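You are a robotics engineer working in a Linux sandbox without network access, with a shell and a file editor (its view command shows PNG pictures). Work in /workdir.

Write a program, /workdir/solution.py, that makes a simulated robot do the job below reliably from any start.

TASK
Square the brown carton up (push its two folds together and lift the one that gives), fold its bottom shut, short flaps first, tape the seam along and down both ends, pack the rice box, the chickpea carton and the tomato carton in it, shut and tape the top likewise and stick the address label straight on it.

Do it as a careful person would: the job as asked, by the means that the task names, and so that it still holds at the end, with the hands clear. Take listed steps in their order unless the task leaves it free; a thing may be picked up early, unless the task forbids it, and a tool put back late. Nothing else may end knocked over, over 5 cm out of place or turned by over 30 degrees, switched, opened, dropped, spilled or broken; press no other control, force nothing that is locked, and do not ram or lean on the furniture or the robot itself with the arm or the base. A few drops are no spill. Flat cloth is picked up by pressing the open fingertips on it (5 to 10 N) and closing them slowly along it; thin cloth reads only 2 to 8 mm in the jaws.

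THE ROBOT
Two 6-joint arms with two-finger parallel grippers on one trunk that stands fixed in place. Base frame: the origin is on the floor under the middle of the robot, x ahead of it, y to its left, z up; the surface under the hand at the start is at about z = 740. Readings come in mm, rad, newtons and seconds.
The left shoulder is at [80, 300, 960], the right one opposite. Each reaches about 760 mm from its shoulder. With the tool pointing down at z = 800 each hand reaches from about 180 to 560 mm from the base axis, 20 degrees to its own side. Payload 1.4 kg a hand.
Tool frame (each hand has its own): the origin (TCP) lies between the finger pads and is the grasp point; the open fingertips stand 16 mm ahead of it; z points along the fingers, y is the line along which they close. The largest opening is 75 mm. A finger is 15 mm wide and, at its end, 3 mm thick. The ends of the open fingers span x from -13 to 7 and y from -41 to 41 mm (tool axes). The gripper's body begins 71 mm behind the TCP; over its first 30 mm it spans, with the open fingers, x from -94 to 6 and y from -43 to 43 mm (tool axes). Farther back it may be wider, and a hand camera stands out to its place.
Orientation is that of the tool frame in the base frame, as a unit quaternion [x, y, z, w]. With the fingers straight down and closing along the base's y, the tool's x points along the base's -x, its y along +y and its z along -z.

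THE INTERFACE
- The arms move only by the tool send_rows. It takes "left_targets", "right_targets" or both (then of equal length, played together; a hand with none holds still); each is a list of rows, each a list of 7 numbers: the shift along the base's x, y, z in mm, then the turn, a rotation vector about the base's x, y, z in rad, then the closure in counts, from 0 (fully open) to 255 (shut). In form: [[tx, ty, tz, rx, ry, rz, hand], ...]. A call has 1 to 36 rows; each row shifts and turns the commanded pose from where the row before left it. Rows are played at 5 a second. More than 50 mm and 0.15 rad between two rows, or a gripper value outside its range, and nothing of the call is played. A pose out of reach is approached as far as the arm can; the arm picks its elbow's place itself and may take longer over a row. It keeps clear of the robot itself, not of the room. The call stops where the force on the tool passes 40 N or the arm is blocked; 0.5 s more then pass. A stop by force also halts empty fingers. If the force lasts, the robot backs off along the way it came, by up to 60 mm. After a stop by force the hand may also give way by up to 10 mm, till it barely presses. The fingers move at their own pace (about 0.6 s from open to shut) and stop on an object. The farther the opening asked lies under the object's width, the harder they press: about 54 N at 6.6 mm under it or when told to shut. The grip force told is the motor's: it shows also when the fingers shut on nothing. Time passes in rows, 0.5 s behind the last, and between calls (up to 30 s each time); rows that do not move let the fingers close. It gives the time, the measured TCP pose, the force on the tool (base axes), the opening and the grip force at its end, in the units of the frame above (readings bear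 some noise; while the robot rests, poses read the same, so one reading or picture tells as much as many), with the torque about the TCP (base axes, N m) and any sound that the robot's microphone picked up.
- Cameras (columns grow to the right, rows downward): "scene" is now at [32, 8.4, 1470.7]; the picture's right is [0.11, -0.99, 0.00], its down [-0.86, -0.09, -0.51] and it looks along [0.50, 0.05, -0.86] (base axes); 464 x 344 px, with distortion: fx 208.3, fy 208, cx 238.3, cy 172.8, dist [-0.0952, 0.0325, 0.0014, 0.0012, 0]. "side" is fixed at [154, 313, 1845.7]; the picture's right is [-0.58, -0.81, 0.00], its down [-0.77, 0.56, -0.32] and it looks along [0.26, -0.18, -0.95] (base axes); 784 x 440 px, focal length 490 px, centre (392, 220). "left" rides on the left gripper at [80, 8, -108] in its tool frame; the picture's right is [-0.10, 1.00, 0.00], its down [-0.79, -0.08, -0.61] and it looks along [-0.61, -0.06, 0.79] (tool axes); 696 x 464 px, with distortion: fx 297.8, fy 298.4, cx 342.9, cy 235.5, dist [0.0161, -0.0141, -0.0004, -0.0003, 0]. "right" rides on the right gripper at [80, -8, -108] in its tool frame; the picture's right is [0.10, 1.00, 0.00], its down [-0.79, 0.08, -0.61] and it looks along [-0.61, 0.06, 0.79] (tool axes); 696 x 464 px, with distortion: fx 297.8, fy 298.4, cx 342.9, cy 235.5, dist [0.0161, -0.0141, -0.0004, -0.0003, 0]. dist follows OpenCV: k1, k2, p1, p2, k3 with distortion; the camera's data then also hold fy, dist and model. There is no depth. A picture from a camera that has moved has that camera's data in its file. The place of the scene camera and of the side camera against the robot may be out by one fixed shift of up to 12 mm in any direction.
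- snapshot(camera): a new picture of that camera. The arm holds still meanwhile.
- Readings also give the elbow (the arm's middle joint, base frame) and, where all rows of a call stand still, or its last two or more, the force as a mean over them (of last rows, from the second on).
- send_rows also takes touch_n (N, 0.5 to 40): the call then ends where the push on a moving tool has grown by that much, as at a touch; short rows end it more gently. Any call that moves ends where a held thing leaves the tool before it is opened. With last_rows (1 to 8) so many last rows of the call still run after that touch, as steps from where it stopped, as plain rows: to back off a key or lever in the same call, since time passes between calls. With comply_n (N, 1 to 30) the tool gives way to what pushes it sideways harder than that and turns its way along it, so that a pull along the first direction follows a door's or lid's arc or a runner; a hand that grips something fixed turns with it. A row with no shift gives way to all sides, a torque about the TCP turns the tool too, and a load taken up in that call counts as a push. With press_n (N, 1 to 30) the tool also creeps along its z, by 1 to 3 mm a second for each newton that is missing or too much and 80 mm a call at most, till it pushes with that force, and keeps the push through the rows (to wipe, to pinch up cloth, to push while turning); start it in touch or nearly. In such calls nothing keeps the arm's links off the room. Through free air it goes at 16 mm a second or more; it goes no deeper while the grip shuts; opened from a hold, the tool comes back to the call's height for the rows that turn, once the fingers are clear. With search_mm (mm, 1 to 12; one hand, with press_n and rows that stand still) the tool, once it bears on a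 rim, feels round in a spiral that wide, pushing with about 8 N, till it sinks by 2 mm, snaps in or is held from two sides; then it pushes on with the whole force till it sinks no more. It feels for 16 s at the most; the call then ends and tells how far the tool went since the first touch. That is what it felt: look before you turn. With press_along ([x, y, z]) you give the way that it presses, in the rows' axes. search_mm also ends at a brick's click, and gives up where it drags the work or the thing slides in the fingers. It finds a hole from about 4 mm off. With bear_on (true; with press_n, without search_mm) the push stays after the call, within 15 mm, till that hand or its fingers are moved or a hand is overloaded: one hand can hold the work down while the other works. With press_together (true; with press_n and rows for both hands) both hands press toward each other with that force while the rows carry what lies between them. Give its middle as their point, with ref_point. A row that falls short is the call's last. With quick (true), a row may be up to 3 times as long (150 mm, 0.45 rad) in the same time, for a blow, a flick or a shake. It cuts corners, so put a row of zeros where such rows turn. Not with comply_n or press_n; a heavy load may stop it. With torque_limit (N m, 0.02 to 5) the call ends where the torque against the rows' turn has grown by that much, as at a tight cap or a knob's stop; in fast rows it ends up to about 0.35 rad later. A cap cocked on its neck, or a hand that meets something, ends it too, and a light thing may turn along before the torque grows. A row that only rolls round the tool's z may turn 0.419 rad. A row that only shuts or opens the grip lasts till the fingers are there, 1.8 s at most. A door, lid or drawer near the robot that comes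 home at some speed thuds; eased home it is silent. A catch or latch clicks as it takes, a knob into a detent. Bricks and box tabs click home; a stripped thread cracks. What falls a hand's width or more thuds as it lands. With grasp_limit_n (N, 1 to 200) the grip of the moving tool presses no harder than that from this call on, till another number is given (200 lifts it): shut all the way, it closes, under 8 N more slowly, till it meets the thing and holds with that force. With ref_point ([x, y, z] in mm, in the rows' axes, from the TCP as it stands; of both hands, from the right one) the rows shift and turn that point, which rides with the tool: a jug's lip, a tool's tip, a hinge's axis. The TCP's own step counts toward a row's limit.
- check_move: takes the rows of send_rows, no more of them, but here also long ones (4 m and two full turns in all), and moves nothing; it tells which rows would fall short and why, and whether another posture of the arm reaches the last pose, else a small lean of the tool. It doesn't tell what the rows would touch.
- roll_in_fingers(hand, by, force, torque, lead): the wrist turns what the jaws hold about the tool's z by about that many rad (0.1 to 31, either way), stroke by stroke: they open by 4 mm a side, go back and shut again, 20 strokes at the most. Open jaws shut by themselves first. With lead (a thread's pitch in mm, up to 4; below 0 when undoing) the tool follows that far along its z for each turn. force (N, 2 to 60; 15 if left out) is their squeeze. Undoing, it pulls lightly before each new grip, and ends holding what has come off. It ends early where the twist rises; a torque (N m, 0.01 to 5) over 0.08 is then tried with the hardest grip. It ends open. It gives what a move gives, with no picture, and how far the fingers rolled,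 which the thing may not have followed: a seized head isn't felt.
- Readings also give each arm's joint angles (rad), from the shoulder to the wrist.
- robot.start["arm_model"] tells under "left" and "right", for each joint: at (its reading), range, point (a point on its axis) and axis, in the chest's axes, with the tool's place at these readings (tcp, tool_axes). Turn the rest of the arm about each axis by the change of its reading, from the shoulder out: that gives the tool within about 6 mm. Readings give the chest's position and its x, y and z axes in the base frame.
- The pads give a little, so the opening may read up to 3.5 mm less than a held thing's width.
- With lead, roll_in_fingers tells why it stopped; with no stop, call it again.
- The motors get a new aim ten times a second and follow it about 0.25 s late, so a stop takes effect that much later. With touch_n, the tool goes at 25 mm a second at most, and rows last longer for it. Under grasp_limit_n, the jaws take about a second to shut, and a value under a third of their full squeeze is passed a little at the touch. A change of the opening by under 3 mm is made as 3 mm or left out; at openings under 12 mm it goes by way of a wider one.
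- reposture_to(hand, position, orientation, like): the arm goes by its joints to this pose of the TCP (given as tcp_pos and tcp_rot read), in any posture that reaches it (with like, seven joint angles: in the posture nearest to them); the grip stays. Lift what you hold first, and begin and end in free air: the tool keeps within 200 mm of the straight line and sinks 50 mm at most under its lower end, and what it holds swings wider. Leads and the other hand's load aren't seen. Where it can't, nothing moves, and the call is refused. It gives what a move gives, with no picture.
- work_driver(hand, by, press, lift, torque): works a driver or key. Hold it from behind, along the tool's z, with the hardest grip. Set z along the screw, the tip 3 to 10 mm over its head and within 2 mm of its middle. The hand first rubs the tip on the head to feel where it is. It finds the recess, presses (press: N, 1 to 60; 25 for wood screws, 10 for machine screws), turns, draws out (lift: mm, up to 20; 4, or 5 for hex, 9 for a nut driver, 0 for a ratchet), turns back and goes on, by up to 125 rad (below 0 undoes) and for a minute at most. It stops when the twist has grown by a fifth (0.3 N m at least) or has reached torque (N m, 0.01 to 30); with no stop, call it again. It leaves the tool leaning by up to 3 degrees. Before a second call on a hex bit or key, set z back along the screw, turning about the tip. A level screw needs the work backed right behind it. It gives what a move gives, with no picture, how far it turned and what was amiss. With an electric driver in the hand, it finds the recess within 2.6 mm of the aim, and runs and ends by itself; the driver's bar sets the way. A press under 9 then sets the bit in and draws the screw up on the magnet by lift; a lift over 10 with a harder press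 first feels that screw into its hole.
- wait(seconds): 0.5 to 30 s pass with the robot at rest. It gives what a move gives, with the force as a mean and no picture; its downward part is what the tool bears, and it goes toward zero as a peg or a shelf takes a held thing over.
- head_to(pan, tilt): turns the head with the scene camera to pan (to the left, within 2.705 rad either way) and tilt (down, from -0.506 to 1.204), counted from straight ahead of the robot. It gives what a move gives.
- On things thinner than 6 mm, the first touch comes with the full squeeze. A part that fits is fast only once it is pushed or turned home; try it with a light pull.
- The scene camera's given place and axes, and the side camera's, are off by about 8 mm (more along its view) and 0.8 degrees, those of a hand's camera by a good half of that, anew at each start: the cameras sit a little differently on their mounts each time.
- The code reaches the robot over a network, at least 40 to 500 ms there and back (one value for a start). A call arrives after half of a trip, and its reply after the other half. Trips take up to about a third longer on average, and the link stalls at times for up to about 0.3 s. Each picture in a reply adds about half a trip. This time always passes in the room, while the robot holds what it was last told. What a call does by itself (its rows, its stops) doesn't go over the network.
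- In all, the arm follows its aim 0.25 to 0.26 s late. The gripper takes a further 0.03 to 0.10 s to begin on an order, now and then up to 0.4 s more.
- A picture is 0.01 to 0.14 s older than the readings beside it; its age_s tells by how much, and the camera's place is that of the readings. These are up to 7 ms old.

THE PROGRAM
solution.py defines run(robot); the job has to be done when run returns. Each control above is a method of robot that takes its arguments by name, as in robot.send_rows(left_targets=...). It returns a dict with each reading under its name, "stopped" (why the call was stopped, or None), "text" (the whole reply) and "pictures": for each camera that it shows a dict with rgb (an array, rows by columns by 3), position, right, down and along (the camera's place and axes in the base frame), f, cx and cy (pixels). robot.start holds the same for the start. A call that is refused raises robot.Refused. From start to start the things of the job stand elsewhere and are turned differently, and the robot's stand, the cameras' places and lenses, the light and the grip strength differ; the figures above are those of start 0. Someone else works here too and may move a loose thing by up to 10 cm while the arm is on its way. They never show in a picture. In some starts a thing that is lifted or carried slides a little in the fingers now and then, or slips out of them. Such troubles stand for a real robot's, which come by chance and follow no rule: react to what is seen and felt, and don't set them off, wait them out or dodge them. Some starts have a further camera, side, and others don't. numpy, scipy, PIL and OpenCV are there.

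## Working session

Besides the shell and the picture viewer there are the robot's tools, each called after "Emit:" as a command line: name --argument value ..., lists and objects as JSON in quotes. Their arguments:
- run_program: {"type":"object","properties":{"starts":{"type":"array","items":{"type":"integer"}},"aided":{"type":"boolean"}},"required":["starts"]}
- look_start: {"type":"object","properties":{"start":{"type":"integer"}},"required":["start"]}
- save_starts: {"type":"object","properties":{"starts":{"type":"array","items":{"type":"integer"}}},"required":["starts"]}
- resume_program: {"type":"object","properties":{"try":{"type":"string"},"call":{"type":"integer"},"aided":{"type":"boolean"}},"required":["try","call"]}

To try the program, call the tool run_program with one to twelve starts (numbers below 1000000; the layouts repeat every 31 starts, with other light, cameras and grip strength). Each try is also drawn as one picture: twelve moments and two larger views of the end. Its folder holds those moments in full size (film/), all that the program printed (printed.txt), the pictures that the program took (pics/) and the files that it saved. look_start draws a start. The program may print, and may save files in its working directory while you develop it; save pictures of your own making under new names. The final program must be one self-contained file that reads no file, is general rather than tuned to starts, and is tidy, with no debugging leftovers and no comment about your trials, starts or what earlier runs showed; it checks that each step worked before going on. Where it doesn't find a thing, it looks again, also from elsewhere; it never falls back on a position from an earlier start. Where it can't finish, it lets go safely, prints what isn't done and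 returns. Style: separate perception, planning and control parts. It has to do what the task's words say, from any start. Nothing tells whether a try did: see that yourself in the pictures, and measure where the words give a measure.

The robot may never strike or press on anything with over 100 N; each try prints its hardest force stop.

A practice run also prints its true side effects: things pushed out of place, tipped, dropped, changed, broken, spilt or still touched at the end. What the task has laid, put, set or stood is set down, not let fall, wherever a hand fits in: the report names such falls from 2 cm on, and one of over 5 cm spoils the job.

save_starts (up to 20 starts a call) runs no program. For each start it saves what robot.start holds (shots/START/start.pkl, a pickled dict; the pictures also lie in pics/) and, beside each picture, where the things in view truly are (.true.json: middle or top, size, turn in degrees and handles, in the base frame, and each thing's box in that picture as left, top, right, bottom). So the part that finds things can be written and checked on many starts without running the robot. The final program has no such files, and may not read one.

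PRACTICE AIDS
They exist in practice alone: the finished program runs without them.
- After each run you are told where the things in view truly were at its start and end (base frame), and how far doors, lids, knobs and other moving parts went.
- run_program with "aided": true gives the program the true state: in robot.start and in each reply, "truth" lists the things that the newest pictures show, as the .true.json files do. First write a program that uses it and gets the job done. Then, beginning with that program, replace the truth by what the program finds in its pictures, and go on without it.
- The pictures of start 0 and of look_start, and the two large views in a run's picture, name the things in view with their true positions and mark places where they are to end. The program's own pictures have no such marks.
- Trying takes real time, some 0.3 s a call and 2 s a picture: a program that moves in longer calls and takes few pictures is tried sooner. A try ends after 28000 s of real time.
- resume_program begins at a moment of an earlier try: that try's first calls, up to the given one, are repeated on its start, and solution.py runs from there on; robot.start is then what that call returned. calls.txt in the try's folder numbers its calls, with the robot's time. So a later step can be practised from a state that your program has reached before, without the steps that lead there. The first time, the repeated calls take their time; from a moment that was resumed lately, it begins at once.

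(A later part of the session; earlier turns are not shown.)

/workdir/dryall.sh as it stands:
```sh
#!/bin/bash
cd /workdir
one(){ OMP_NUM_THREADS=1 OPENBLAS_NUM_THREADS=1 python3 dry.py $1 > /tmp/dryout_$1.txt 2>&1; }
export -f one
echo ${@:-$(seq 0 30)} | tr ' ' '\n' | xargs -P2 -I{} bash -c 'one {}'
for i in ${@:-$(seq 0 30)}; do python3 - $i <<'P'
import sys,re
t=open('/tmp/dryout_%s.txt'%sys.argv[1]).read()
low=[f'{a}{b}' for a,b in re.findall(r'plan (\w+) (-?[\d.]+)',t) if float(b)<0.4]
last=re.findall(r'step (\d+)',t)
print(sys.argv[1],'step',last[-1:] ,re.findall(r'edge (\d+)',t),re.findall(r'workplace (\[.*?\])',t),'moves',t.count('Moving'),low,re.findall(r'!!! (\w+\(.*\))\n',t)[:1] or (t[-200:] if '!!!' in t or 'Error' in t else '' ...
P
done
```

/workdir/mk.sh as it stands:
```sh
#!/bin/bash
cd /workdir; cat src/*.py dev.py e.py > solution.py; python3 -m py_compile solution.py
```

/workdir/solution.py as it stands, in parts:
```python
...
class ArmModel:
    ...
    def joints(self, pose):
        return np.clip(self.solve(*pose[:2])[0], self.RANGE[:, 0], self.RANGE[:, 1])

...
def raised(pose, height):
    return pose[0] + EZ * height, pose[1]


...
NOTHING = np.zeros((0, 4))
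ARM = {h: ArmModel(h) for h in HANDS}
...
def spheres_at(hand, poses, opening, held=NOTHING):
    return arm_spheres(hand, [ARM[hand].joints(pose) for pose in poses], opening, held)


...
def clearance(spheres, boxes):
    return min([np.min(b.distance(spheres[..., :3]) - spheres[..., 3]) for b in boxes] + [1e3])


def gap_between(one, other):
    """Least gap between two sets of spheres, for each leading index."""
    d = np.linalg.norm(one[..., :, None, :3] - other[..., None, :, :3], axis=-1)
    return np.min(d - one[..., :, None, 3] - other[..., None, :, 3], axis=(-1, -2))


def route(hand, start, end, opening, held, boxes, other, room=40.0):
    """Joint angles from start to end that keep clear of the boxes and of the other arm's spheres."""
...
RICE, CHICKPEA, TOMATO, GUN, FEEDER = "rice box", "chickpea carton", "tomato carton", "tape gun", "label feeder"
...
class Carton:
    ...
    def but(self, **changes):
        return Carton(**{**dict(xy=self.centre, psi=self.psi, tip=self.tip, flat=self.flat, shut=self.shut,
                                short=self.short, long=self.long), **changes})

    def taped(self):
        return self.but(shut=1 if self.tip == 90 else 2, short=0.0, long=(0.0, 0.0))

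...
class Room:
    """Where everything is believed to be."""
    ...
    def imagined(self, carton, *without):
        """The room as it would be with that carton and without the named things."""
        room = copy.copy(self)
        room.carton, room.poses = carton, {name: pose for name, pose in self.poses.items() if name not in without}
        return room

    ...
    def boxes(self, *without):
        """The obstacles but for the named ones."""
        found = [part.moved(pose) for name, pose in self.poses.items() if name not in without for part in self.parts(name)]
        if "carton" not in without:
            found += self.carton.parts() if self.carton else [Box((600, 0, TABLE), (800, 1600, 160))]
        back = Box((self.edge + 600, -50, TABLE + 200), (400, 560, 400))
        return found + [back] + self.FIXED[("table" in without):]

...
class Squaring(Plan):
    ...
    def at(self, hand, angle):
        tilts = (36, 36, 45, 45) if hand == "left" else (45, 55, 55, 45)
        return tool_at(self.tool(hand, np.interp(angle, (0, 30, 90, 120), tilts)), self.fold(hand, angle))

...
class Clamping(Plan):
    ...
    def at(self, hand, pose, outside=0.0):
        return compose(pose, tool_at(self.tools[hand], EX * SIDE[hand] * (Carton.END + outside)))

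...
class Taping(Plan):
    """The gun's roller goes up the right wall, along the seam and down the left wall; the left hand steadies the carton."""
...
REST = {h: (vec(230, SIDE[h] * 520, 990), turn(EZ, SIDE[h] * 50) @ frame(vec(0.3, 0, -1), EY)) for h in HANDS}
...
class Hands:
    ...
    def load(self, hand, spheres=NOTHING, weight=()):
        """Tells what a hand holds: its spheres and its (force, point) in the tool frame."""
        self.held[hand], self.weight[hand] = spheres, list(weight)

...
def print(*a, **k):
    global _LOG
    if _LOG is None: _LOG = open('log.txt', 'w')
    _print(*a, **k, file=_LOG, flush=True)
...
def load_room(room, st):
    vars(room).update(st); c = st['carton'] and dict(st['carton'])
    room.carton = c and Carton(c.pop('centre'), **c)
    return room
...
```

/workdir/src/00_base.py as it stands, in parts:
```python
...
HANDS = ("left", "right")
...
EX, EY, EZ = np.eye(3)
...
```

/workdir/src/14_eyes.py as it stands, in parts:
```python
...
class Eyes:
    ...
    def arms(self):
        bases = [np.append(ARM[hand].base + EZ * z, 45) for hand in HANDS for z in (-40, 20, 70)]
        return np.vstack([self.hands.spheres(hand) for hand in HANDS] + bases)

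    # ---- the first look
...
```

```bash
cd /workdir; cat > t47.py <<'E'
import sys,pickle,glob,os
os.makedirs('/tmp/dry_t',exist_ok=True); os.chdir('/tmp/dry_t')
exec(open('/workdir/solution.py').read())
import builtins; print=builtins.print
st=pickle.load(open('/tmp/dry20/state199.pkl','rb')); room=load_room(Room(),st['room'])
print(room.carton.centre,room.carton.psi,room.poses[FEEDER],room.poses.keys())
import time
for tip,shut in((270,1),(90,0)):
  for xy,psi in Taping.PLACES+[((455,-112),93),((470,-105),98)]:
    c=room.carton.but(xy=xy,psi=psi,tip=tip,shut=shut); r=room.imagined(c,GUN); p=Taping(r); r.carton=c.taped()
    right=spheres_at('right',[p.at(p.stops[-1][0],12,p.level)],24,p.gun)[0]
    t=time.time()
    q=route('left',ARM['left'].joints(REST['left']),ARM['left'].joints(raised(p.hold,35)),0,NOTHING,r.boxes(),right)
    s=spheres_at('left',[raised(p.hold,35)],0)[0]
    print(tip,xy,psi,round(p.fit,2),p.choice,None if q is None else len(q),round(gap_between(s,right)),[round(clearance(s,[b])) for b in r.boxes()],round(time.time()-t,1))
E
python3 t47.py; grep -n "Taping\|Carrying" /tmp/dry20/log.txt | tail -3; tail -22 /tmp/dry20/log.txt | head -8 | cut -c1-200
```

```text
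[450.    0.  792.2] 90 (array([658., 221., 815.]), array([[ 0.,  1.,  0.],
       [-1.,  0.,  0.],
       [ 0.,  0.,  1.]])) dict_keys(['label feeder', 'tape gun'])
270 (462, -112) 95.5 0.43 (94, -40, -20, 32, 90) None 61 [259, 270, 34, 83, 138, 86, 160, 0, 312] 5.6
270 (480, -100) 98 0.4 (94, -40, -20, 39, 90) 30 59 [231, 242, 34, 73, 138, 97, 168, 3, 332] 3.5
270 (490, -90) 100 0.42 (88, -40, -20, 39, 90) 30 56 [220, 231, 34, 65, 138, 97, 172, 3, 345] 3.0
270 (455, -112) 93 0.43 (88, -40, -20, 32, 90) None 57 [263, 274, 34, 90, 138, 89, 158, 1, 303] 5.3
270 (470, -105) 98 0.46 (88, -40, -20, 39, 90) 30 55 [237, 247, 34, 81, 138, 99, 166, 4, 322] 3.6
90 (462, -112) 95.5 0.51 (100, -40, -20, 39, 90) 31 43 [304, 313, 34, 88, 221, 100, 162, 4, 313] 3.7
90 (480, -100) 98 0.51 (100, -40, -20, 46, 90) 27 55 [279, 287, 33, 78, 221, 110, 170, 10, 334] 4.2
90 (490, -90) 100 0.52 (100, -40, -20, 46, 90) 27 55 [270, 278, 33, 70, 221, 110, 174, 10, 347] 4.0
90 (455, -112) 93 0.52 (100, -40, -20, 39, 90) 27 55 [308, 316, 34, 96, 221, 103, 160, 5, 305] 3.9
90 (470, -105) 98 0.51 (100, -40, -20, 46, 90) 27 54 [283, 291, 33, 86, 221, 112, 167, 11, 324] 3.8
166:    plan Carrying 0.71
254:    plan Carrying 0.8
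268:    plan Taping 0.43
228 t589.6 | r [444 128 944] e[-2.9  1.2 -17.2] r[2 0 -4] F[0 0 -1] o25.0 
229 t593.1 | r [439 181 887] e[-2.9  1.2 -17.2] r[2 -1 -3] F[0 0 -1] o25.0 
!!! Failure('no free way for the left hand')
!!!     ~~~^^^^^^^
  File "solution.py", line 2306, in exp
    steps(Job(robot), tries=1 if DRY else 3)
    ~~~~~^^^^^^^^^^^^^^^^^^^^^^^^^^^^^^^^^^^
  File "solution.py", line 2299, in steps
```

```bash
cd /workdir; diff src_v3/10_shapes.py src/10_shapes.py; diff src_v3/12_things.py src/12_things.py | grep -A3 -B3 FIXED
```

```text
68c68
<     """Spheres that fill a hand, what it holds, its wrist and forearm, at joint angles (any leading shape)."""
---
>     """Spheres that fill a hand, what it holds, its wrist and arm, at joint angles (any leading shape)."""
75c75
<             [j4 + (elbow - j4) * k for k in np.linspace(0, 1, 6)]
---
>             [j4 + (elbow - j4) * k for k in np.linspace(0, 1, 6)] + [elbow + (ARM[hand].base - elbow) * k for k in (0.18, 0.36, 0.54)]
77c77
<     radii = np.concatenate([local[:, 3], [33, 33, 30, 42, 42, 42, 42, 45, 48]])
---
>     radii = np.concatenate([local[:, 3], [33, 33, 30, 42, 42, 42, 42, 45, 48, 45, 45, 45]])
```

```bash
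cd /workdir; cp src_v3/10_shapes.py src/10_shapes.py; python3 - <<'E'
p='src/14_eyes.py'; s=open(p).read()
s=s.replace('''        bases = [np.append(ARM[hand].base + EZ * z, 45) for hand in HANDS for z in (-40, 20, 70)]
        return np.vstack([self.hands.spheres(hand) for hand in HANDS] + bases)
''','''        """Spheres that fill both arms down to their feet."""
        found = []
        for hand in HANDS:
            spheres, base = self.hands.spheres(hand), np.append(ARM[hand].base, 45)
            found += [spheres, np.linspace(spheres[-1], base, 6)[1:], base + np.outer((-40, 70), (0, 0, 1, 0))]
        return np.vstack(found)
''')
open(p,'w').write(s)
E
./mk.sh; python3 t47.py | cut -c1-120; time python3 dry.py 20 | cut -c1-160 | tail -32
```

```text
[450.    0.  792.2] 90 (array([658., 221., 815.]), array([[ 0.,  1.,  0.],
       [-1.,  0.,  0.],
       [ 0.,  0.,  1.]])) dict_keys(['label feeder', 'tape gun'])
270 (462, -112) 95.5 0.76 (88, -40, -20, 39, 90) 27 56 [246, 256, 34, 88, 138, 194, 167, 149, 311] 0.3
270 (480, -100) 98 0.83 (88, -40, -20, 39, 90) 27 56 [231, 242, 34, 73, 138, 192, 176, 149, 332] 0.2
270 (490, -90) 100 0.82 (88, -40, -20, 39, 90) 27 56 [220, 231, 34, 65, 138, 193, 181, 149, 345] 0.4
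270 (455, -112) 93 0.53 (88, -40, -20, 39, 90) 27 57 [250, 260, 34, 96, 138, 197, 163, 150, 303] 0.2
270 (470, -105) 98 0.81 (88, -40, -20, 39, 90) 27 56 [237, 247, 34, 81, 138, 194, 171, 149, 322] 0.3
90 (462, -112) 95.5 0.65 (100, -40, -20, 39, 90) 27 62 [304, 313, 34, 88, 221, 195, 166, 149, 313] 0.3
90 (480, -100) 98 0.58 (100, -40, -20, 46, 90) 27 55 [279, 287, 33, 78, 221, 215, 171, 152, 334] 0.3
90 (490, -90) 100 0.56 (100, -40, -20, 46, 90) 27 55 [270, 278, 33, 70, 221, 215, 176, 152, 347] 0.4
90 (455, -112) 93 0.53 (94, -40, -20, 39, 90) 29 55 [308, 316, 34, 96, 221, 200, 162, 150, 305] 0.3
90 (470, -105) 98 0.64 (100, -40, -20, 39, 90) 27 57 [297, 305, 34, 81, 221, 196, 171, 149, 324] 0.4
=== MARK 155 step 10 pack the chickpea carton t 396
    plan Packing 0.89
   rests -22.043777983153632
   share chickpea carton 0.2
=== MARK 168 step 11 pack the tomato carton t 422
    plan Packing 0.96
   rests -22.01647338847249
   share tomato carton 0.2
=== MARK 181 step 12 shut the top t 449
    plan Creasing 1.0
    plan Folding 0.54
=== MARK 200 step 13 tape the top t 505
    plan Carrying 1.0
    plan Taking 0.91
    plan Taping 0.76
   rests -7.999316847525165
=== MARK 246 step 14 stick the label on t 634
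    plan Labelling 0.93
=== MARK 286 step 15 gun back t 691
    plan Moving 1.0
   rests -10.502085147453613
=== MARK 297 step 16 end t 709
31 {'left table': (-5, 0), 'right table': (-4, 1)}
37 {'left table': (-5, 0)}
38 {'left table': (-10, 0)}
43 {'left table': (-9, 0)}
44 {'left table': (-5, 0)}
47 {'left table': (-8, 7)}
48 {'left table': (-11, 7)}
50 {'left table': (-3, 0)}
152 {'left table': (-2, 0)}
calls 297 t 709.0000000000003
real	0m21.328s
user	0m19.284s
sys	0m0.817s
```

```bash
cd /workdir; ./dryall.sh 2>&1 | cut -c1-220
```

```text
0 step ['16'] ['235'] ['[380.   0.  90.]'] moves 3 ['Standing0.39']  []
1 step ['16'] ['228'] ['[380.   0.  90.]'] moves 3 []  []
2 step ['16'] ['284'] ['[472.   0.  90.]'] moves 3 ['Standing0.39']  ["56 {'left table': (-11, 9)}", "63 {'left feeder': (3, 20)}", "65 {'left feeder': (3, 0)}"]
3 step ['16'] ['332'] ['[472.   0.  90.]'] moves 3 ['Standing0.33']  ["56 {'left table': (-11, 10)}"]
4 step ['16'] ['288'] ['[400.   0.  90.]'] moves 4 []  []
5 step ['16'] ['276'] ['[472.   0.  90.]'] moves 3 []  ["48 {'left table': (-11, 11)}"]
6 step ['16'] ['320'] ['[472.   0.  90.]'] moves 3 ['Packing0.36']  ["56 {'left table': (-11, 10)}"]
7 step ['16'] ['280'] ['[440.   0.  90.]'] moves 3 []  ["56 {'left table': (-10, 7)}"]
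8 step ['16'] ['324'] ['[472.   0.  90.]'] moves 4 []  ["57 {'left table': (-10, 0)}", "67 {'left table': (-11, 10)}"]
9 step ['16'] ['300'] ['[472.   0.  90.]'] moves 3 []  ["38 {'left table': (-10, 0)}", "48 {'left table': (-11, 10)}"]
10 step ['16'] ['228'] ['[400.  25.  95.]'] moves 3 []  []
11 step ['16'] ['268'] ['[472.   0.  90.]'] moves 3 ['Standing0.37']  ["56 {'left table': (-11, 9)}", "63 {'left feeder': (1, 20)}", "65 {'left feeder': (1, 0)}"]
12 step ['16'] ['296'] ['[455.   0.  90.]'] moves 3 []  ["38 {'left table': (-10, 0)}", "48 {'left table': (-11, 11)}"]
13 step ['16'] ['378'] ['[472.   0.  90.]'] moves 6 ['Standing0.39', 'Turning0.35', 'Carrying0.35', 'Moving0.24']  ["60 {'left table': (-10, 0)}", "70 {'left table': (-11, 8)}"]
14 step ['16'] ['276'] ['[380.   0.  90.]'] moves 4 ['Standing0.26', 'Packing0.16']  []
15 step ['16'] ['284'] ['[472.   0.  90.]'] moves 3 ['Standing0.39']  ["56 {'left table': (-11, 10)}"]
16 step ['16'] ['228'] ['[420.   0.  90.]'] moves 3 []  []
17 step ['16'] ['270'] ['[472.   0.  90.]'] moves 3 []  ["38 {'left table': (-10, 0)}", "48 {'left table': (-11, 10)}"]
18 step ['16'] ['288'] ['[380.  25.  95.]'] moves 4 ['Moving0.39', 'Carrying0.26']  []
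19 step ['16'] ['272'] ['[420.   0.  90.]'] moves 3 ['Standing0.36']  ["48 {'left table': (-11, 11)}"]
20 step ['16'] ['268'] ['[472.   0.  90.]'] moves 3 []  ["38 {'left table': (-10, 0)}", "48 {'left table': (-11, 7)}"]
21 step ['16'] ['268'] ['[472.   0.  90.]'] moves 3 ['Moving0.11', 'Standing0.38']  ["48 {'left table': (-11, 10)}"]
22 step ['16'] ['336'] ['[472.   0.  90.]'] moves 4 ['Moving0.37']  ["57 {'left table': (-10, 0)}", "67 {'left table': (-11, 10)}"]
23 step ['16'] ['304'] ['[472.   0.  90.]'] moves 3 []  ["48 {'left table': (-11, 11)}"]
24 step ['16'] ['270'] ['[455.   0.  90.]'] moves 2 []  ["37 {'left table': (-10, 11)}"]
25 step ['16'] ['240'] ['[400.  25.  95.]'] moves 3 ['Standing0.24']  ["48 {'left table': (-10, 11)}"]
26 step ['16'] ['232'] ['[400.   0.  90.]'] moves 3 []  []
27 step ['16'] ['276'] ['[420.   0.  90.]'] moves 3 ['Standing0.34']  ["48 {'left table': (-10, 11)}"]
28 step ['16'] ['328'] ['[472.   0.  90.]'] moves 2 []  ["45 {'left table': (-11, 10)}"]
29 step ['16'] ['328'] ['[472.   0.  90.]'] moves 3 ['Standing0.29', 'Packing0.33']  ["48 {'left table': (-11, 10)}"]
30 step ['16'] ['284'] ['[455.   0.  90.]'] moves 4 []  ["59 {'left table': (-10, 10)}"]
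```

Emit:
run_program --starts '[144,124,126,129,133,148]' --aided true

```text
start 144: the program ran to its end; ended at 421 s after 185 calls; force stops 5, the hardest at 42 N; side effects: none; picture: runs/060_start144/film.png
truly, at the start (base frame, mm): brown carton middle [498.0, -26.0, 742.0], turned -85.0 degrees; rice box middle [381.0, 338.0, 760.0], turned 3.0 degrees; brown carton inside top [454.0, -30.0, 828.0], turned -85.0 degrees; chickpea carton middle [424.0, 209.0, 761.0], turned 163.0 degrees; tomato carton middle [335.0, -531.0, 759.0], turned 114.0 degrees; address label middle [658.0, 221.0, 815.0], turned -88.0 degrees; brown carton front bottom flap middle [405.0, -34.0, 742.0], turned to 0.0 degrees (shut 90.0, open 0.0); brown carton back bottom flap middle [419.0, -203.0, 752.0], turned to 0.0 degrees (shut 90.0, open 0.0); brown carton left bottom flap middle [406.0, 2.0, 749.0], turned to 0.0 degrees (shut 90.0, open 0.0); brown carton left wall middle [496.0, 9.0, 749.0], turned to 2.0 degrees (shut 90.0, open 0.0); brown carton back wall middle [512.0, -195.0, 752.0], turned to 178.0 degrees (shut 90.0, open 0.0); brown carton front top flap middle [592.0, -19.0, 742.0], turned to 0.0 degrees (shut 90.0, open 0.0); brown carton left top flap middle [585.0, 16.0, 749.0], turned to 0.0 degrees (shut 90.0, open 0.0); brown carton back top flap middle [606.0, -188.0, 752.0], turned to 0.0 degrees (shut 90.0, open 0.0); red tape gun middle [556.0, -405.0, 769.0], turned 7.0 degrees
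truly, at the end (base frame, mm): brown carton middle [292.0, 197.0, 876.0], turned -74.0 degrees; rice box middle [371.0, 384.0, 760.0], turned 13.0 degrees; brown carton inside top [376.0, 220.0, 921.0], turned -74.0 degrees; chickpea carton middle [554.0, 378.0, 761.0], turned 165.0 degrees; tomato carton middle [335.0, -531.0, 759.0], turned 114.0 degrees; address label middle [658.0, 221.0, 815.0], turned -88.0 degrees; brown carton left wall middle [342.0, 340.0, 876.0], turned to 91.6 degrees (shut 90.0, open 0.0); brown carton left bottom flap middle [355.0, 299.0, 921.0], turned to 92.6 degrees (shut 90.0, open 0.0); brown carton left top flap middle [343.0, 339.0, 786.0], turned to 1.5 degrees (shut 90.0, open 0.0); brown carton front bottom flap middle [311.0, 202.0, 966.0], turned to 26.4 degrees (shut 90.0, open 0.0); brown carton back bottom flap middle [425.0, 239.0, 953.0], turned to 53.2 degrees (shut 90.0, open 0.0); red tape gun middle [497.0, -538.0, 769.0], turned 28.0 degrees; brown carton back wall middle [458.0, 248.0, 876.0], turned to 88.4 degrees (shut 90.0, open 0.0); brown carton front top flap middle [295.0, 198.0, 783.0], turned to 3.5 degrees (shut 90.0, open 0.0); brown carton back top flap middle [455.0, 248.0, 783.0], turned to 3.7 degrees (shut 90.0, open 0.0); brown carton right bottom flap middle [395.0, 146.0, 921.0], turned to 93.0 degrees (shut 90.0, open 0.0)
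truly, parts that move: brown carton front bottom flap turns from 90 (shut) to 0 (open) degrees: 0 at the start, -0.9 to 48.8 on the way, 26.4 at the end; brown carton back bottom flap turns from 90 (shut) to 0 (open) degrees: 0 at the start, -1.4 to 90.4 on the way, 53.2 at the end; brown carton left bottom flap turns from 90 (shut) to 0 (open) degrees: 0 at the start, 0 to 172 on the way, 92.6 at the end; brown carton left wall turns from 90 (shut) to 0 (open) degrees: 2 at the start, 2 to 135 on the way, 91.6 at the end; brown carton back wall turns from 90 (shut) to 0 (open) degrees: 178 at the start, 45 to 178 on the way, 88.4 at the end; brown carton front top flap turns from 90 (shut) to 0 (open) degrees: 0 at the start, -2.4 to 15.4 on the way, 3.5 at the end; brown carton left top flap turns from 90 (shut) to 0 (open) degrees: 0 at the start, 0 to 6.9 on the way, 1.5 at the end; brown carton back top flap turns from 90 (shut) to 0 (open) degrees: 0 at the start, -3.6 to 15.3 on the way, 3.7 at the end

start 124: the program ran to its end; ended at 176 s after 85 calls; force stops 0; side effects: none; picture: runs/060_start124/film.png
truly, at the start (base frame, mm): brown carton middle [349.0, 141.0, 742.0], turned -77.0 degrees; rice box middle [352.0, 550.0, 760.0], turned -122.0 degrees; brown carton inside top [306.0, 131.0, 828.0], turned -77.0 degrees; chickpea carton middle [375.0, 377.0, 761.0], turned -141.0 degrees; tomato carton middle [418.0, -387.0, 759.0], turned 99.0 degrees; address label middle [545.0, 368.0, 815.0], turned -123.0 degrees; brown carton back bottom flap middle [295.0, -46.0, 752.0], turned to 0.0 degrees (shut 90.0, open 0.0); brown carton front bottom flap middle [258.0, 120.0, 742.0], turned to 0.0 degrees (shut 90.0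, open 0.0); brown carton back wall middle [386.0, -25.0, 752.0], turned to 178.0 degrees (shut 90.0, open 0.0); brown carton left bottom flap middle [254.0, 155.0, 749.0], turned to 0.0 degrees (shut 90.0, open 0.0); brown carton left wall middle [342.0, 175.0, 749.0], turned to 2.0 degrees (shut 90.0, open 0.0); brown carton back top flap middle [478.0, -5.0, 752.0], turned to 0.0 degrees (shut 90.0, open 0.0); brown carton left top flap middle [429.0, 194.0, 749.0], turned to 0.0 degrees (shut 90.0, open 0.0); brown carton front top flap middle [441.0, 161.0, 742.0], turned to 0.0 degrees (shut 90.0, open 0.0); label feeder middle [566.0, 353.0, 777.0], turned -123.0 degrees; red tape gun middle [491.0, -219.0, 769.0], turned 7.0 degrees
truly, at the end (base frame, mm): brown carton middle [372.0, 57.0, 742.0], turned -92.0 degrees; rice box middle [352.0, 550.0, 760.0], turned -122.0 degrees; brown carton inside top [328.0, 59.0, 828.0], turned -92.0 degrees; chickpea carton middle [375.0, 375.0, 761.0], turned -142.0 degrees; tomato carton middle [535.0, -415.0, 759.0], turned 110.0 degrees; address label middle [545.0, 368.0, 815.0], turned -123.0 degrees; red tape gun middle [292.0, -513.0, 769.0], turned 19.0 degrees; brown carton left bottom flap middle [286.0, 149.0, 823.0], turned to 0.0 degrees (shut 90.0, open 0.0); brown carton left wall middle [376.0, 146.0, 823.0], turned to 66.8 degrees (shut 90.0, open 0.0); label feeder middle [566.0, 353.0, 777.0], turned -123.0 degrees
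truly, parts that move: brown carton back bottom flap turns from 90 (shut) to 0 (open) degrees: 0 at the start, 0 to 0.1 on the way, 0.1 at the end; brown carton front bottom flap turns from 90 (shut) to 0 (open) degrees: 0 at the start, 0 to 0.1 on the way, 0 at the end; brown carton back wall turns from 90 (shut) to 0 (open) degrees: 178 at the start, 47.7 to 178 on the way, 112.3 at the end; brown carton left bottom flap turns from 90 (shut) to 0 (open) degrees: 0 at the start, 0 to 0 on the way, 0 at the end; brown carton left wall turns from 90 (shut) to 0 (open) degrees: 2 at the start, 2 to 132.3 on the way, 66.8 at the end; brown carton back top flap turns from 90 (shut) to 0 (open) degrees: 0 at the start, 0 to 0.1 on the way, 0.1 at the end; brown carton left top flap turns from 90 (shut) to 0 (open) degrees: 0 at the start, 0 to 0 on the way, 0 at the end; brown carton front top flap turns from 90 (shut) to 0 (open) degrees: 0 at the start, 0 to 0.1 on the way, 0 at the end

start 126: the program ran to its end; ended at 362 s after 156 calls; force stops 0; side effects: kit gun is still touched; picture: runs/060_start126/film.png
truly, at the start (base frame, mm): rice box middle [379.0, 538.0, 760.0], turned -77.0 degrees; brown carton inside top [431.0, 155.0, 828.0], turned -92.0 degrees; chickpea carton middle [364.0, 338.0, 761.0], turned -162.0 degrees; tomato carton middle [433.0, -401.0, 759.0], turned -43.0 degrees; address label middle [528.0, 469.0, 815.0], turned -87.0 degrees; brown carton back bottom flap middle [374.0, -12.0, 752.0], turned to 0.0 degrees (shut 90.0, open 0.0); brown carton right bottom flap middle [377.0, -47.0, 745.0], turned to -0.0 degrees (shut 90.0, open 0.0); brown carton back wall middle [468.0, -16.0, 752.0], turned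 to 178.0 degrees (shut 90.0, open 0.0); brown carton front bottom flap middle [381.0, 158.0, 742.0], turned to 0.0 degrees (shut 90.0, open 0.0); brown carton left bottom flap middle [387.0, 192.0, 749.0], turned to 0.0 degrees (shut 90.0, open 0.0); red tape gun middle [466.0, -206.0, 769.0], turned 2.0 degrees; brown carton back top flap middle [562.0, -20.0, 752.0], turned to 0.0 degrees (shut 90.0, open 0.0); brown carton left wall middle [477.0, 189.0, 749.0], turned to 2.0 degrees (shut 90.0, open 0.0); brown carton front top flap middle [569.0, 150.0, 742.0], turned to 0.0 degrees (shut 90.0, open 0.0); brown carton left top flap middle [567.0, 185.0, 749.0], turned to 0.0 degrees (shut 90.0, open 0.0); label feeder middle [554.0, 471.0, 777.0], turned -87.0 degrees
truly, at the end (base frame, mm): brown carton middle [378.0, -110.0, 880.0], turned -83.0 degrees; rice box middle [379.0, 538.0, 760.0], turned -77.0 degrees; brown carton inside top [464.0, -98.0, 924.0], turned -83.0 degrees; chickpea carton middle [364.0, 338.0, 761.0], turned -162.0 degrees; tomato carton middle [421.0, -631.0, 759.0], turned -15.0 degrees; address label middle [528.0, 469.0, 815.0], turned -87.0 degrees; brown carton back bottom flap middle [517.0, -97.0, 956.0], turned to 53.4 degrees (shut 90.0, open 0.0); red tape gun middle [384.0, 135.0, 960.0], turned -83.0 degrees; brown carton right bottom flap middle [475.0, -179.0, 926.0], turned to 93.5 degrees (shut 90.0, open 0.0); brown carton back wall middle [551.0, -95.0, 880.0], turned to 92.3 degrees (shut 90.0, open 0.0); brown carton front bottom flap middle [381.0, -106.0, 973.0], turned to 4.7 degrees (shut 90.0, open 0.0); brown carton left bottom flap middle [453.0, -22.0, 913.0], turned to 104.6 degrees (shut 90.0, open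 0.0); brown carton left wall middle [450.0, 18.0, 876.0], turned to 87.7 degrees (shut 90.0, open 0.0); brown carton back top flap middle [548.0, -98.0, 786.0], turned to 4.0 degrees (shut 90.0, open 0.0); brown carton left top flap middle [450.0, 16.0, 786.0], turned to 0.0 degrees (shut 90.0, open 0.0); brown carton front top flap middle [379.0, -112.0, 786.0], turned to 1.3 degrees (shut 90.0, open 0.0)
truly, parts that move: brown carton back bottom flap turns from 90 (shut) to 0 (open) degrees: 0 at the start, -1.2 to 90.4 on the way, 53.4 at the end; brown carton right bottom flap turns from 90 (shut) to 0 (open) degrees: -0 at the start, -0 to 172 on the way, 93.5 at the end; brown carton back wall turns from 90 (shut) to 0 (open) degrees: 178 at the start, 45 to 178 on the way, 92.3 at the end; brown carton front bottom flap turns from 90 (shut) to 0 (open) degrees: 0 at the start, -1 to 4.8 on the way, 4.7 at the end; brown carton left bottom flap turns from 90 (shut) to 0 (open) degrees: 0 at the start, 0 to 172 on the way, 104.6 at the end; brown carton back top flap turns from 90 (shut) to 0 (open) degrees: 0 at the start, 0 to 11.4 on the way, 4 at the end; brown carton left wall turns from 90 (shut) to 0 (open) degrees: 2 at the start, 2 to 135 on the way, 87.7 at the end; brown carton front top flap turns from 90 (shut) to 0 (open) degrees: 0 at the start, -2.5 to 6.4 on the way, 1.3 at the end

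start 129: the program ran to its end; ended at 425 s after 174 calls; force stops 0; side effects: none; picture: runs/060_start129/film.png
truly, at the start (base frame, mm): brown carton middle [442.0, -9.0, 742.0], turned -84.0 degrees; rice box middle [426.0, 395.0, 760.0], turned -98.0 degrees; brown carton inside top [397.0, -14.0, 828.0], turned -84.0 degrees; chickpea carton middle [429.0, 188.0, 761.0], turned -163.0 degrees; tomato carton middle [405.0, -550.0, 759.0], turned 141.0 degrees; address label middle [659.0, 227.0, 815.0], turned -99.0 degrees; brown carton left bottom flap middle [348.0, 16.0, 749.0], turned to 0.0 degrees (shut 90.0, open 0.0); brown carton left wall middle [438.0, 26.0, 749.0], turned to 2.0 degrees (shut 90.0, open 0.0); brown carton front bottom flap middle [348.0, -19.0, 742.0], turned to 0.0 degrees (shut 90.0, open 0.0); brown carton back bottom flap middle [367.0, -188.0, 752.0], turned to 0.0 degrees (shut 90.0, open 0.0); brown carton left top flap middle [527.0, 36.0, 749.0], turned to 0.0 degrees (shut 90.0, open 0.0); brown carton front top flap middle [535.0, 2.0, 742.0], turned to 0.0 degrees (shut 90.0, open 0.0); brown carton back wall middle [460.0, -178.0, 752.0], turned to 178.0 degrees (shut 90.0, open 0.0); brown carton back top flap middle [553.0, -167.0, 752.0], turned to 0.0 degrees (shut 90.0, open 0.0); label feeder middle [684.0, 223.0, 777.0], turned -99.0 degrees
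truly, at the end (base frame, mm): brown carton middle [414.0, 233.0, 876.0], turned -87.0 degrees; rice box middle [427.0, 422.0, 760.0], turned -90.0 degrees; brown carton inside top [500.0, 237.0, 921.0], turned -87.0 degrees; chickpea carton middle [320.0, 363.0, 761.0], turned 137.0 degrees; tomato carton middle [405.0, -550.0, 759.0], turned 141.0 degrees; address label middle [659.0, 227.0, 815.0], turned -99.0 degrees; red tape gun middle [319.0, -700.0, 769.0], turned 38.0 degrees; brown carton front bottom flap middle [372.0, 231.0, 939.0], turned to -72.0 degrees (shut 90.0, open 0.0); brown carton left wall middle [495.0, 356.0, 876.0], turned to 87.7 degrees (shut 90.0, open 0.0); brown carton left bottom flap middle [495.0, 312.0, 921.0], turned to 92.6 degrees (shut 90.0, open 0.0); brown carton left top flap middle [495.0, 354.0, 786.0], turned to 2.1 degrees (shut 90.0, open 0.0); brown carton front top flap middle [407.0, 233.0, 782.0], turned to -9.3 degrees (shut 90.0, open 0.0); brown carton back bottom flap middle [553.0, 233.0, 953.0], turned to 53.0 degrees (shut 90.0, open 0.0)
truly, parts that move: brown carton left bottom flap turns from 90 (shut) to 0 (open) degrees: 0 at the start, 0 to 172 on the way, 92.6 at the end; brown carton left wall turns from 90 (shut) to 0 (open) degrees: 2 at the start, 2 to 133.9 on the way, 87.7 at the end; brown carton front bottom flap turns from 90 (shut) to 0 (open) degrees: 0 at the start, -119.6 to 1.6 on the way, -72 at the end; brown carton back bottom flap turns from 90 (shut) to 0 (open) degrees: 0 at the start, 0 to 90.3 on the way, 53 at the end; brown carton left top flap turns from 90 (shut) to 0 (open) degrees: 0 at the start, 0 to 3.4 on the way, 2.1 at the end; brown carton front top flap turns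 from 90 (shut) to 0 (open) degrees: 0 at the start, -20.2 to 4.4 on the way, -9.3 at the end; brown carton back wall turns from 90 (shut) to 0 (open) degrees: 178 at the start, 46.1 to 178 on the way, 92.3 at the end; brown carton back top flap turns from 90 (shut) to 0 (open) degrees: 0 at the start, -0.9 to 17.1 on the way, 5 at the end

start 133: the program ran to its end; ended at 189 s after 91 calls; force stops 0; side effects: none; picture: runs/060_start133/film.png
truly, at the start (base frame, mm): brown carton middle [501.0, 55.0, 742.0], turned -85.0 degrees; rice box middle [412.0, 443.0, 760.0], turned -109.0 degrees; brown carton inside top [456.0, 51.0, 828.0], turned -85.0 degrees; chickpea carton middle [510.0, 291.0, 761.0], turned -141.0 degrees; tomato carton middle [519.0, -503.0, 759.0], turned -177.0 degrees; address label middle [689.0, 317.0, 815.0], turned -101.0 degrees; brown carton back bottom flap middle [423.0, -123.0, 752.0], turned to 0.0 degrees (shut 90.0, open 0.0); brown carton front bottom flap middle [407.0, 46.0, 742.0], turned to 0.0 degrees (shut 90.0, open 0.0); brown carton left bottom flap middle [408.0, 82.0, 749.0], turned to 0.0 degrees (shut 90.0, open 0.0); brown carton back wall middle [516.0, -115.0, 752.0], turned to 178.0 degrees (shut 90.0, open 0.0); brown carton left wall middle [498.0, 90.0, 749.0], turned to 2.0 degrees (shut 90.0, open 0.0); brown carton back top flap middle [609.0, -106.0, 752.0], turned to 0.0 degrees (shut 90.0, open 0.0); brown carton front top flap middle [594.0, 63.0, 742.0], turned to 0.0 degrees (shut 90.0, open 0.0); brown carton left top flap middle [587.0, 98.0, 749.0], turned to 0.0 degrees (shut 90.0, open 0.0); red tape gun middle [583.0, -340.0, 769.0], turned 12.0 degrees
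truly, at the end (base frame, mm): brown carton middle [475.0, 252.0, 742.0], turned -108.0 degrees; rice box middle [413.0, 466.0, 760.0], turned -108.0 degrees; brown carton inside top [432.0, 265.0, 828.0], turned -108.0 degrees; chickpea carton middle [560.0, 422.0, 761.0], turned -140.0 degrees; tomato carton middle [519.0, -503.0, 759.0], turned -177.0 degrees; address label middle [689.0, 317.0, 815.0], turned -101.0 degrees; red tape gun middle [355.0, -592.0, 769.0], turned 16.0 degrees; brown carton left bottom flap middle [401.0, 317.0, 772.0], turned to 0.7 degrees (shut 90.0, open 0.0); brown carton front bottom flap middle [385.0, 280.0, 742.0], turned to 0.0 degrees (shut 90.0, open 0.0); brown carton left wall middle [487.0, 290.0, 772.0], turned to 18.4 degrees (shut 90.0, open 0.0); brown carton back bottom flap middle [336.0, 126.0, 799.0], turned to 0.1 degrees (shut 90.0, open 0.0)
truly, parts that move: brown carton back bottom flap turns from 90 (shut) to 0 (open) degrees: 0 at the start, 0 to 0.1 on the way, 0.1 at the end; brown carton front bottom flap turns from 90 (shut) to 0 (open) degrees: 0 at the start, 0 to 0.1 on the way, 0 at the end; brown carton left bottom flap turns from 90 (shut) to 0 (open) degrees: 0 at the start, 0 to 0.7 on the way, 0.7 at the end; brown carton back wall turns from 90 (shut) to 0 (open) degrees: 178 at the start, 45 to 178 on the way, 161.6 at the end; brown carton left wall turns from 90 (shut) to 0 (open) degrees: 2 at the start, 2 to 135 on the way, 18.4 at the end; brown carton back top flap turns from 90 (shut) to 0 (open) degrees: 0 at the start, 0 to 0.1 on the way, 0.1 at the end; brown carton front top flap turns from 90 (shut) to 0 (open) degrees: 0 at the start, 0 to 0.6 on the way, 0.5 at the end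; brown carton left top flap turns from 90 (shut) to 0 (open) degrees: 0 at the start, 0 to 0.3 on the way, 0.2 at the end

start 148: the program ran to its end; ended at 267 s after 132 calls; force stops 0; side effects: none; picture: runs/060_start148/film.png
truly, at the start (base frame, mm): brown carton middle [442.0, 89.0, 742.0], turned -84.0 degrees; rice box middle [411.0, 440.0, 760.0], turned -60.0 degrees; brown carton inside top [397.0, 84.0, 828.0], turned -84.0 degrees; chickpea carton middle [384.0, 294.0, 761.0], turned 23.0 degrees; tomato carton middle [401.0, -453.0, 759.0], turned 43.0 degrees; address label middle [606.0, 314.0, 815.0], turned -94.0 degrees; brown carton back bottom flap middle [367.0, -90.0, 752.0], turned to 0.0 degrees (shut 90.0, open 0.0); brown carton left bottom flap middle [348.0, 114.0, 749.0], turned to 0.0 degrees (shut 90.0, open 0.0); brown carton left wall middle [438.0, 124.0, 749.0], turned to 2.0 degrees (shut 90.0, open 0.0); brown carton front bottom flap middle [348.0, 79.0, 742.0], turned to 0.0 degrees (shut 90.0, open 0.0); brown carton back wall middle [461.0, -80.0, 752.0], turned to 178.0 degrees (shut 90.0, open 0.0); brown carton left top flap middle [527.0, 134.0, 749.0], turned to 0.0 degrees (shut 90.0, open 0.0); brown carton front top flap middle [535.0, 100.0, 742.0], turned to 0.0 degrees (shut 90.0, open 0.0); brown carton back top flap middle [554.0, -69.0, 752.0], turned to 0.0 degrees (shut 90.0, open 0.0); label feeder middle [632.0, 312.0, 777.0], turned -94.0 degrees; red tape gun middle [542.0, -264.0, 769.0], turned -5.0 degrees
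truly, at the end (base frame, mm): brown carton middle [438.0, 136.0, 742.0], turned -92.0 degrees; rice box middle [411.0, 440.0, 760.0], turned -60.0 degrees; brown carton inside top [394.0, 138.0, 828.0], turned -92.0 degrees; chickpea carton middle [382.0, 303.0, 761.0], turned 16.0 degrees; tomato carton middle [401.0, -453.0, 759.0], turned 43.0 degrees; address label middle [606.0, 314.0, 815.0], turned -94.0 degrees; red tape gun middle [492.0, -565.0, 769.0], turned 28.0 degrees; brown carton left bottom flap middle [351.0, 189.0, 791.0], turned to 0.9 degrees (shut 90.0, open 0.0); brown carton left wall middle [440.0, 186.0, 792.0], turned to 33.3 degrees (shut 90.0, open 0.0)
truly, parts that move: brown carton back bottom flap turns from 90 (shut) to 0 (open) degrees: 0 at the start, 0 to 0 on the way, 0 at the end; brown carton left bottom flap turns from 90 (shut) to 0 (open) degrees: 0 at the start, 0 to 0.9 on the way, 0.9 at the end; brown carton left wall turns from 90 (shut) to 0 (open) degrees: 2 at the start, 2 to 133.1 on the way, 33.3 at the end; brown carton front bottom flap turns from 90 (shut) to 0 (open) degrees: 0 at the start, 0 to 0.1 on the way, 0 at the end; brown carton back wall turns from 90 (shut) to 0 (open) degrees: 178 at the start, 46.9 to 178 on the way, 146.7 at the end; brown carton left top flap turns from 90 (shut) to 0 (open) degrees: 0 at the start, 0 to 0 on the way, 0 at the end; brown carton front top flap turns from 90 (shut) to 0 (open) degrees: 0 at the start, 0 to 0.1 on the way, 0 at the end; brown carton back top flap turns from 90 (shut) to 0 (open) degrees: 0 at the start, 0 to 0 on the way, 0 at the end
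```

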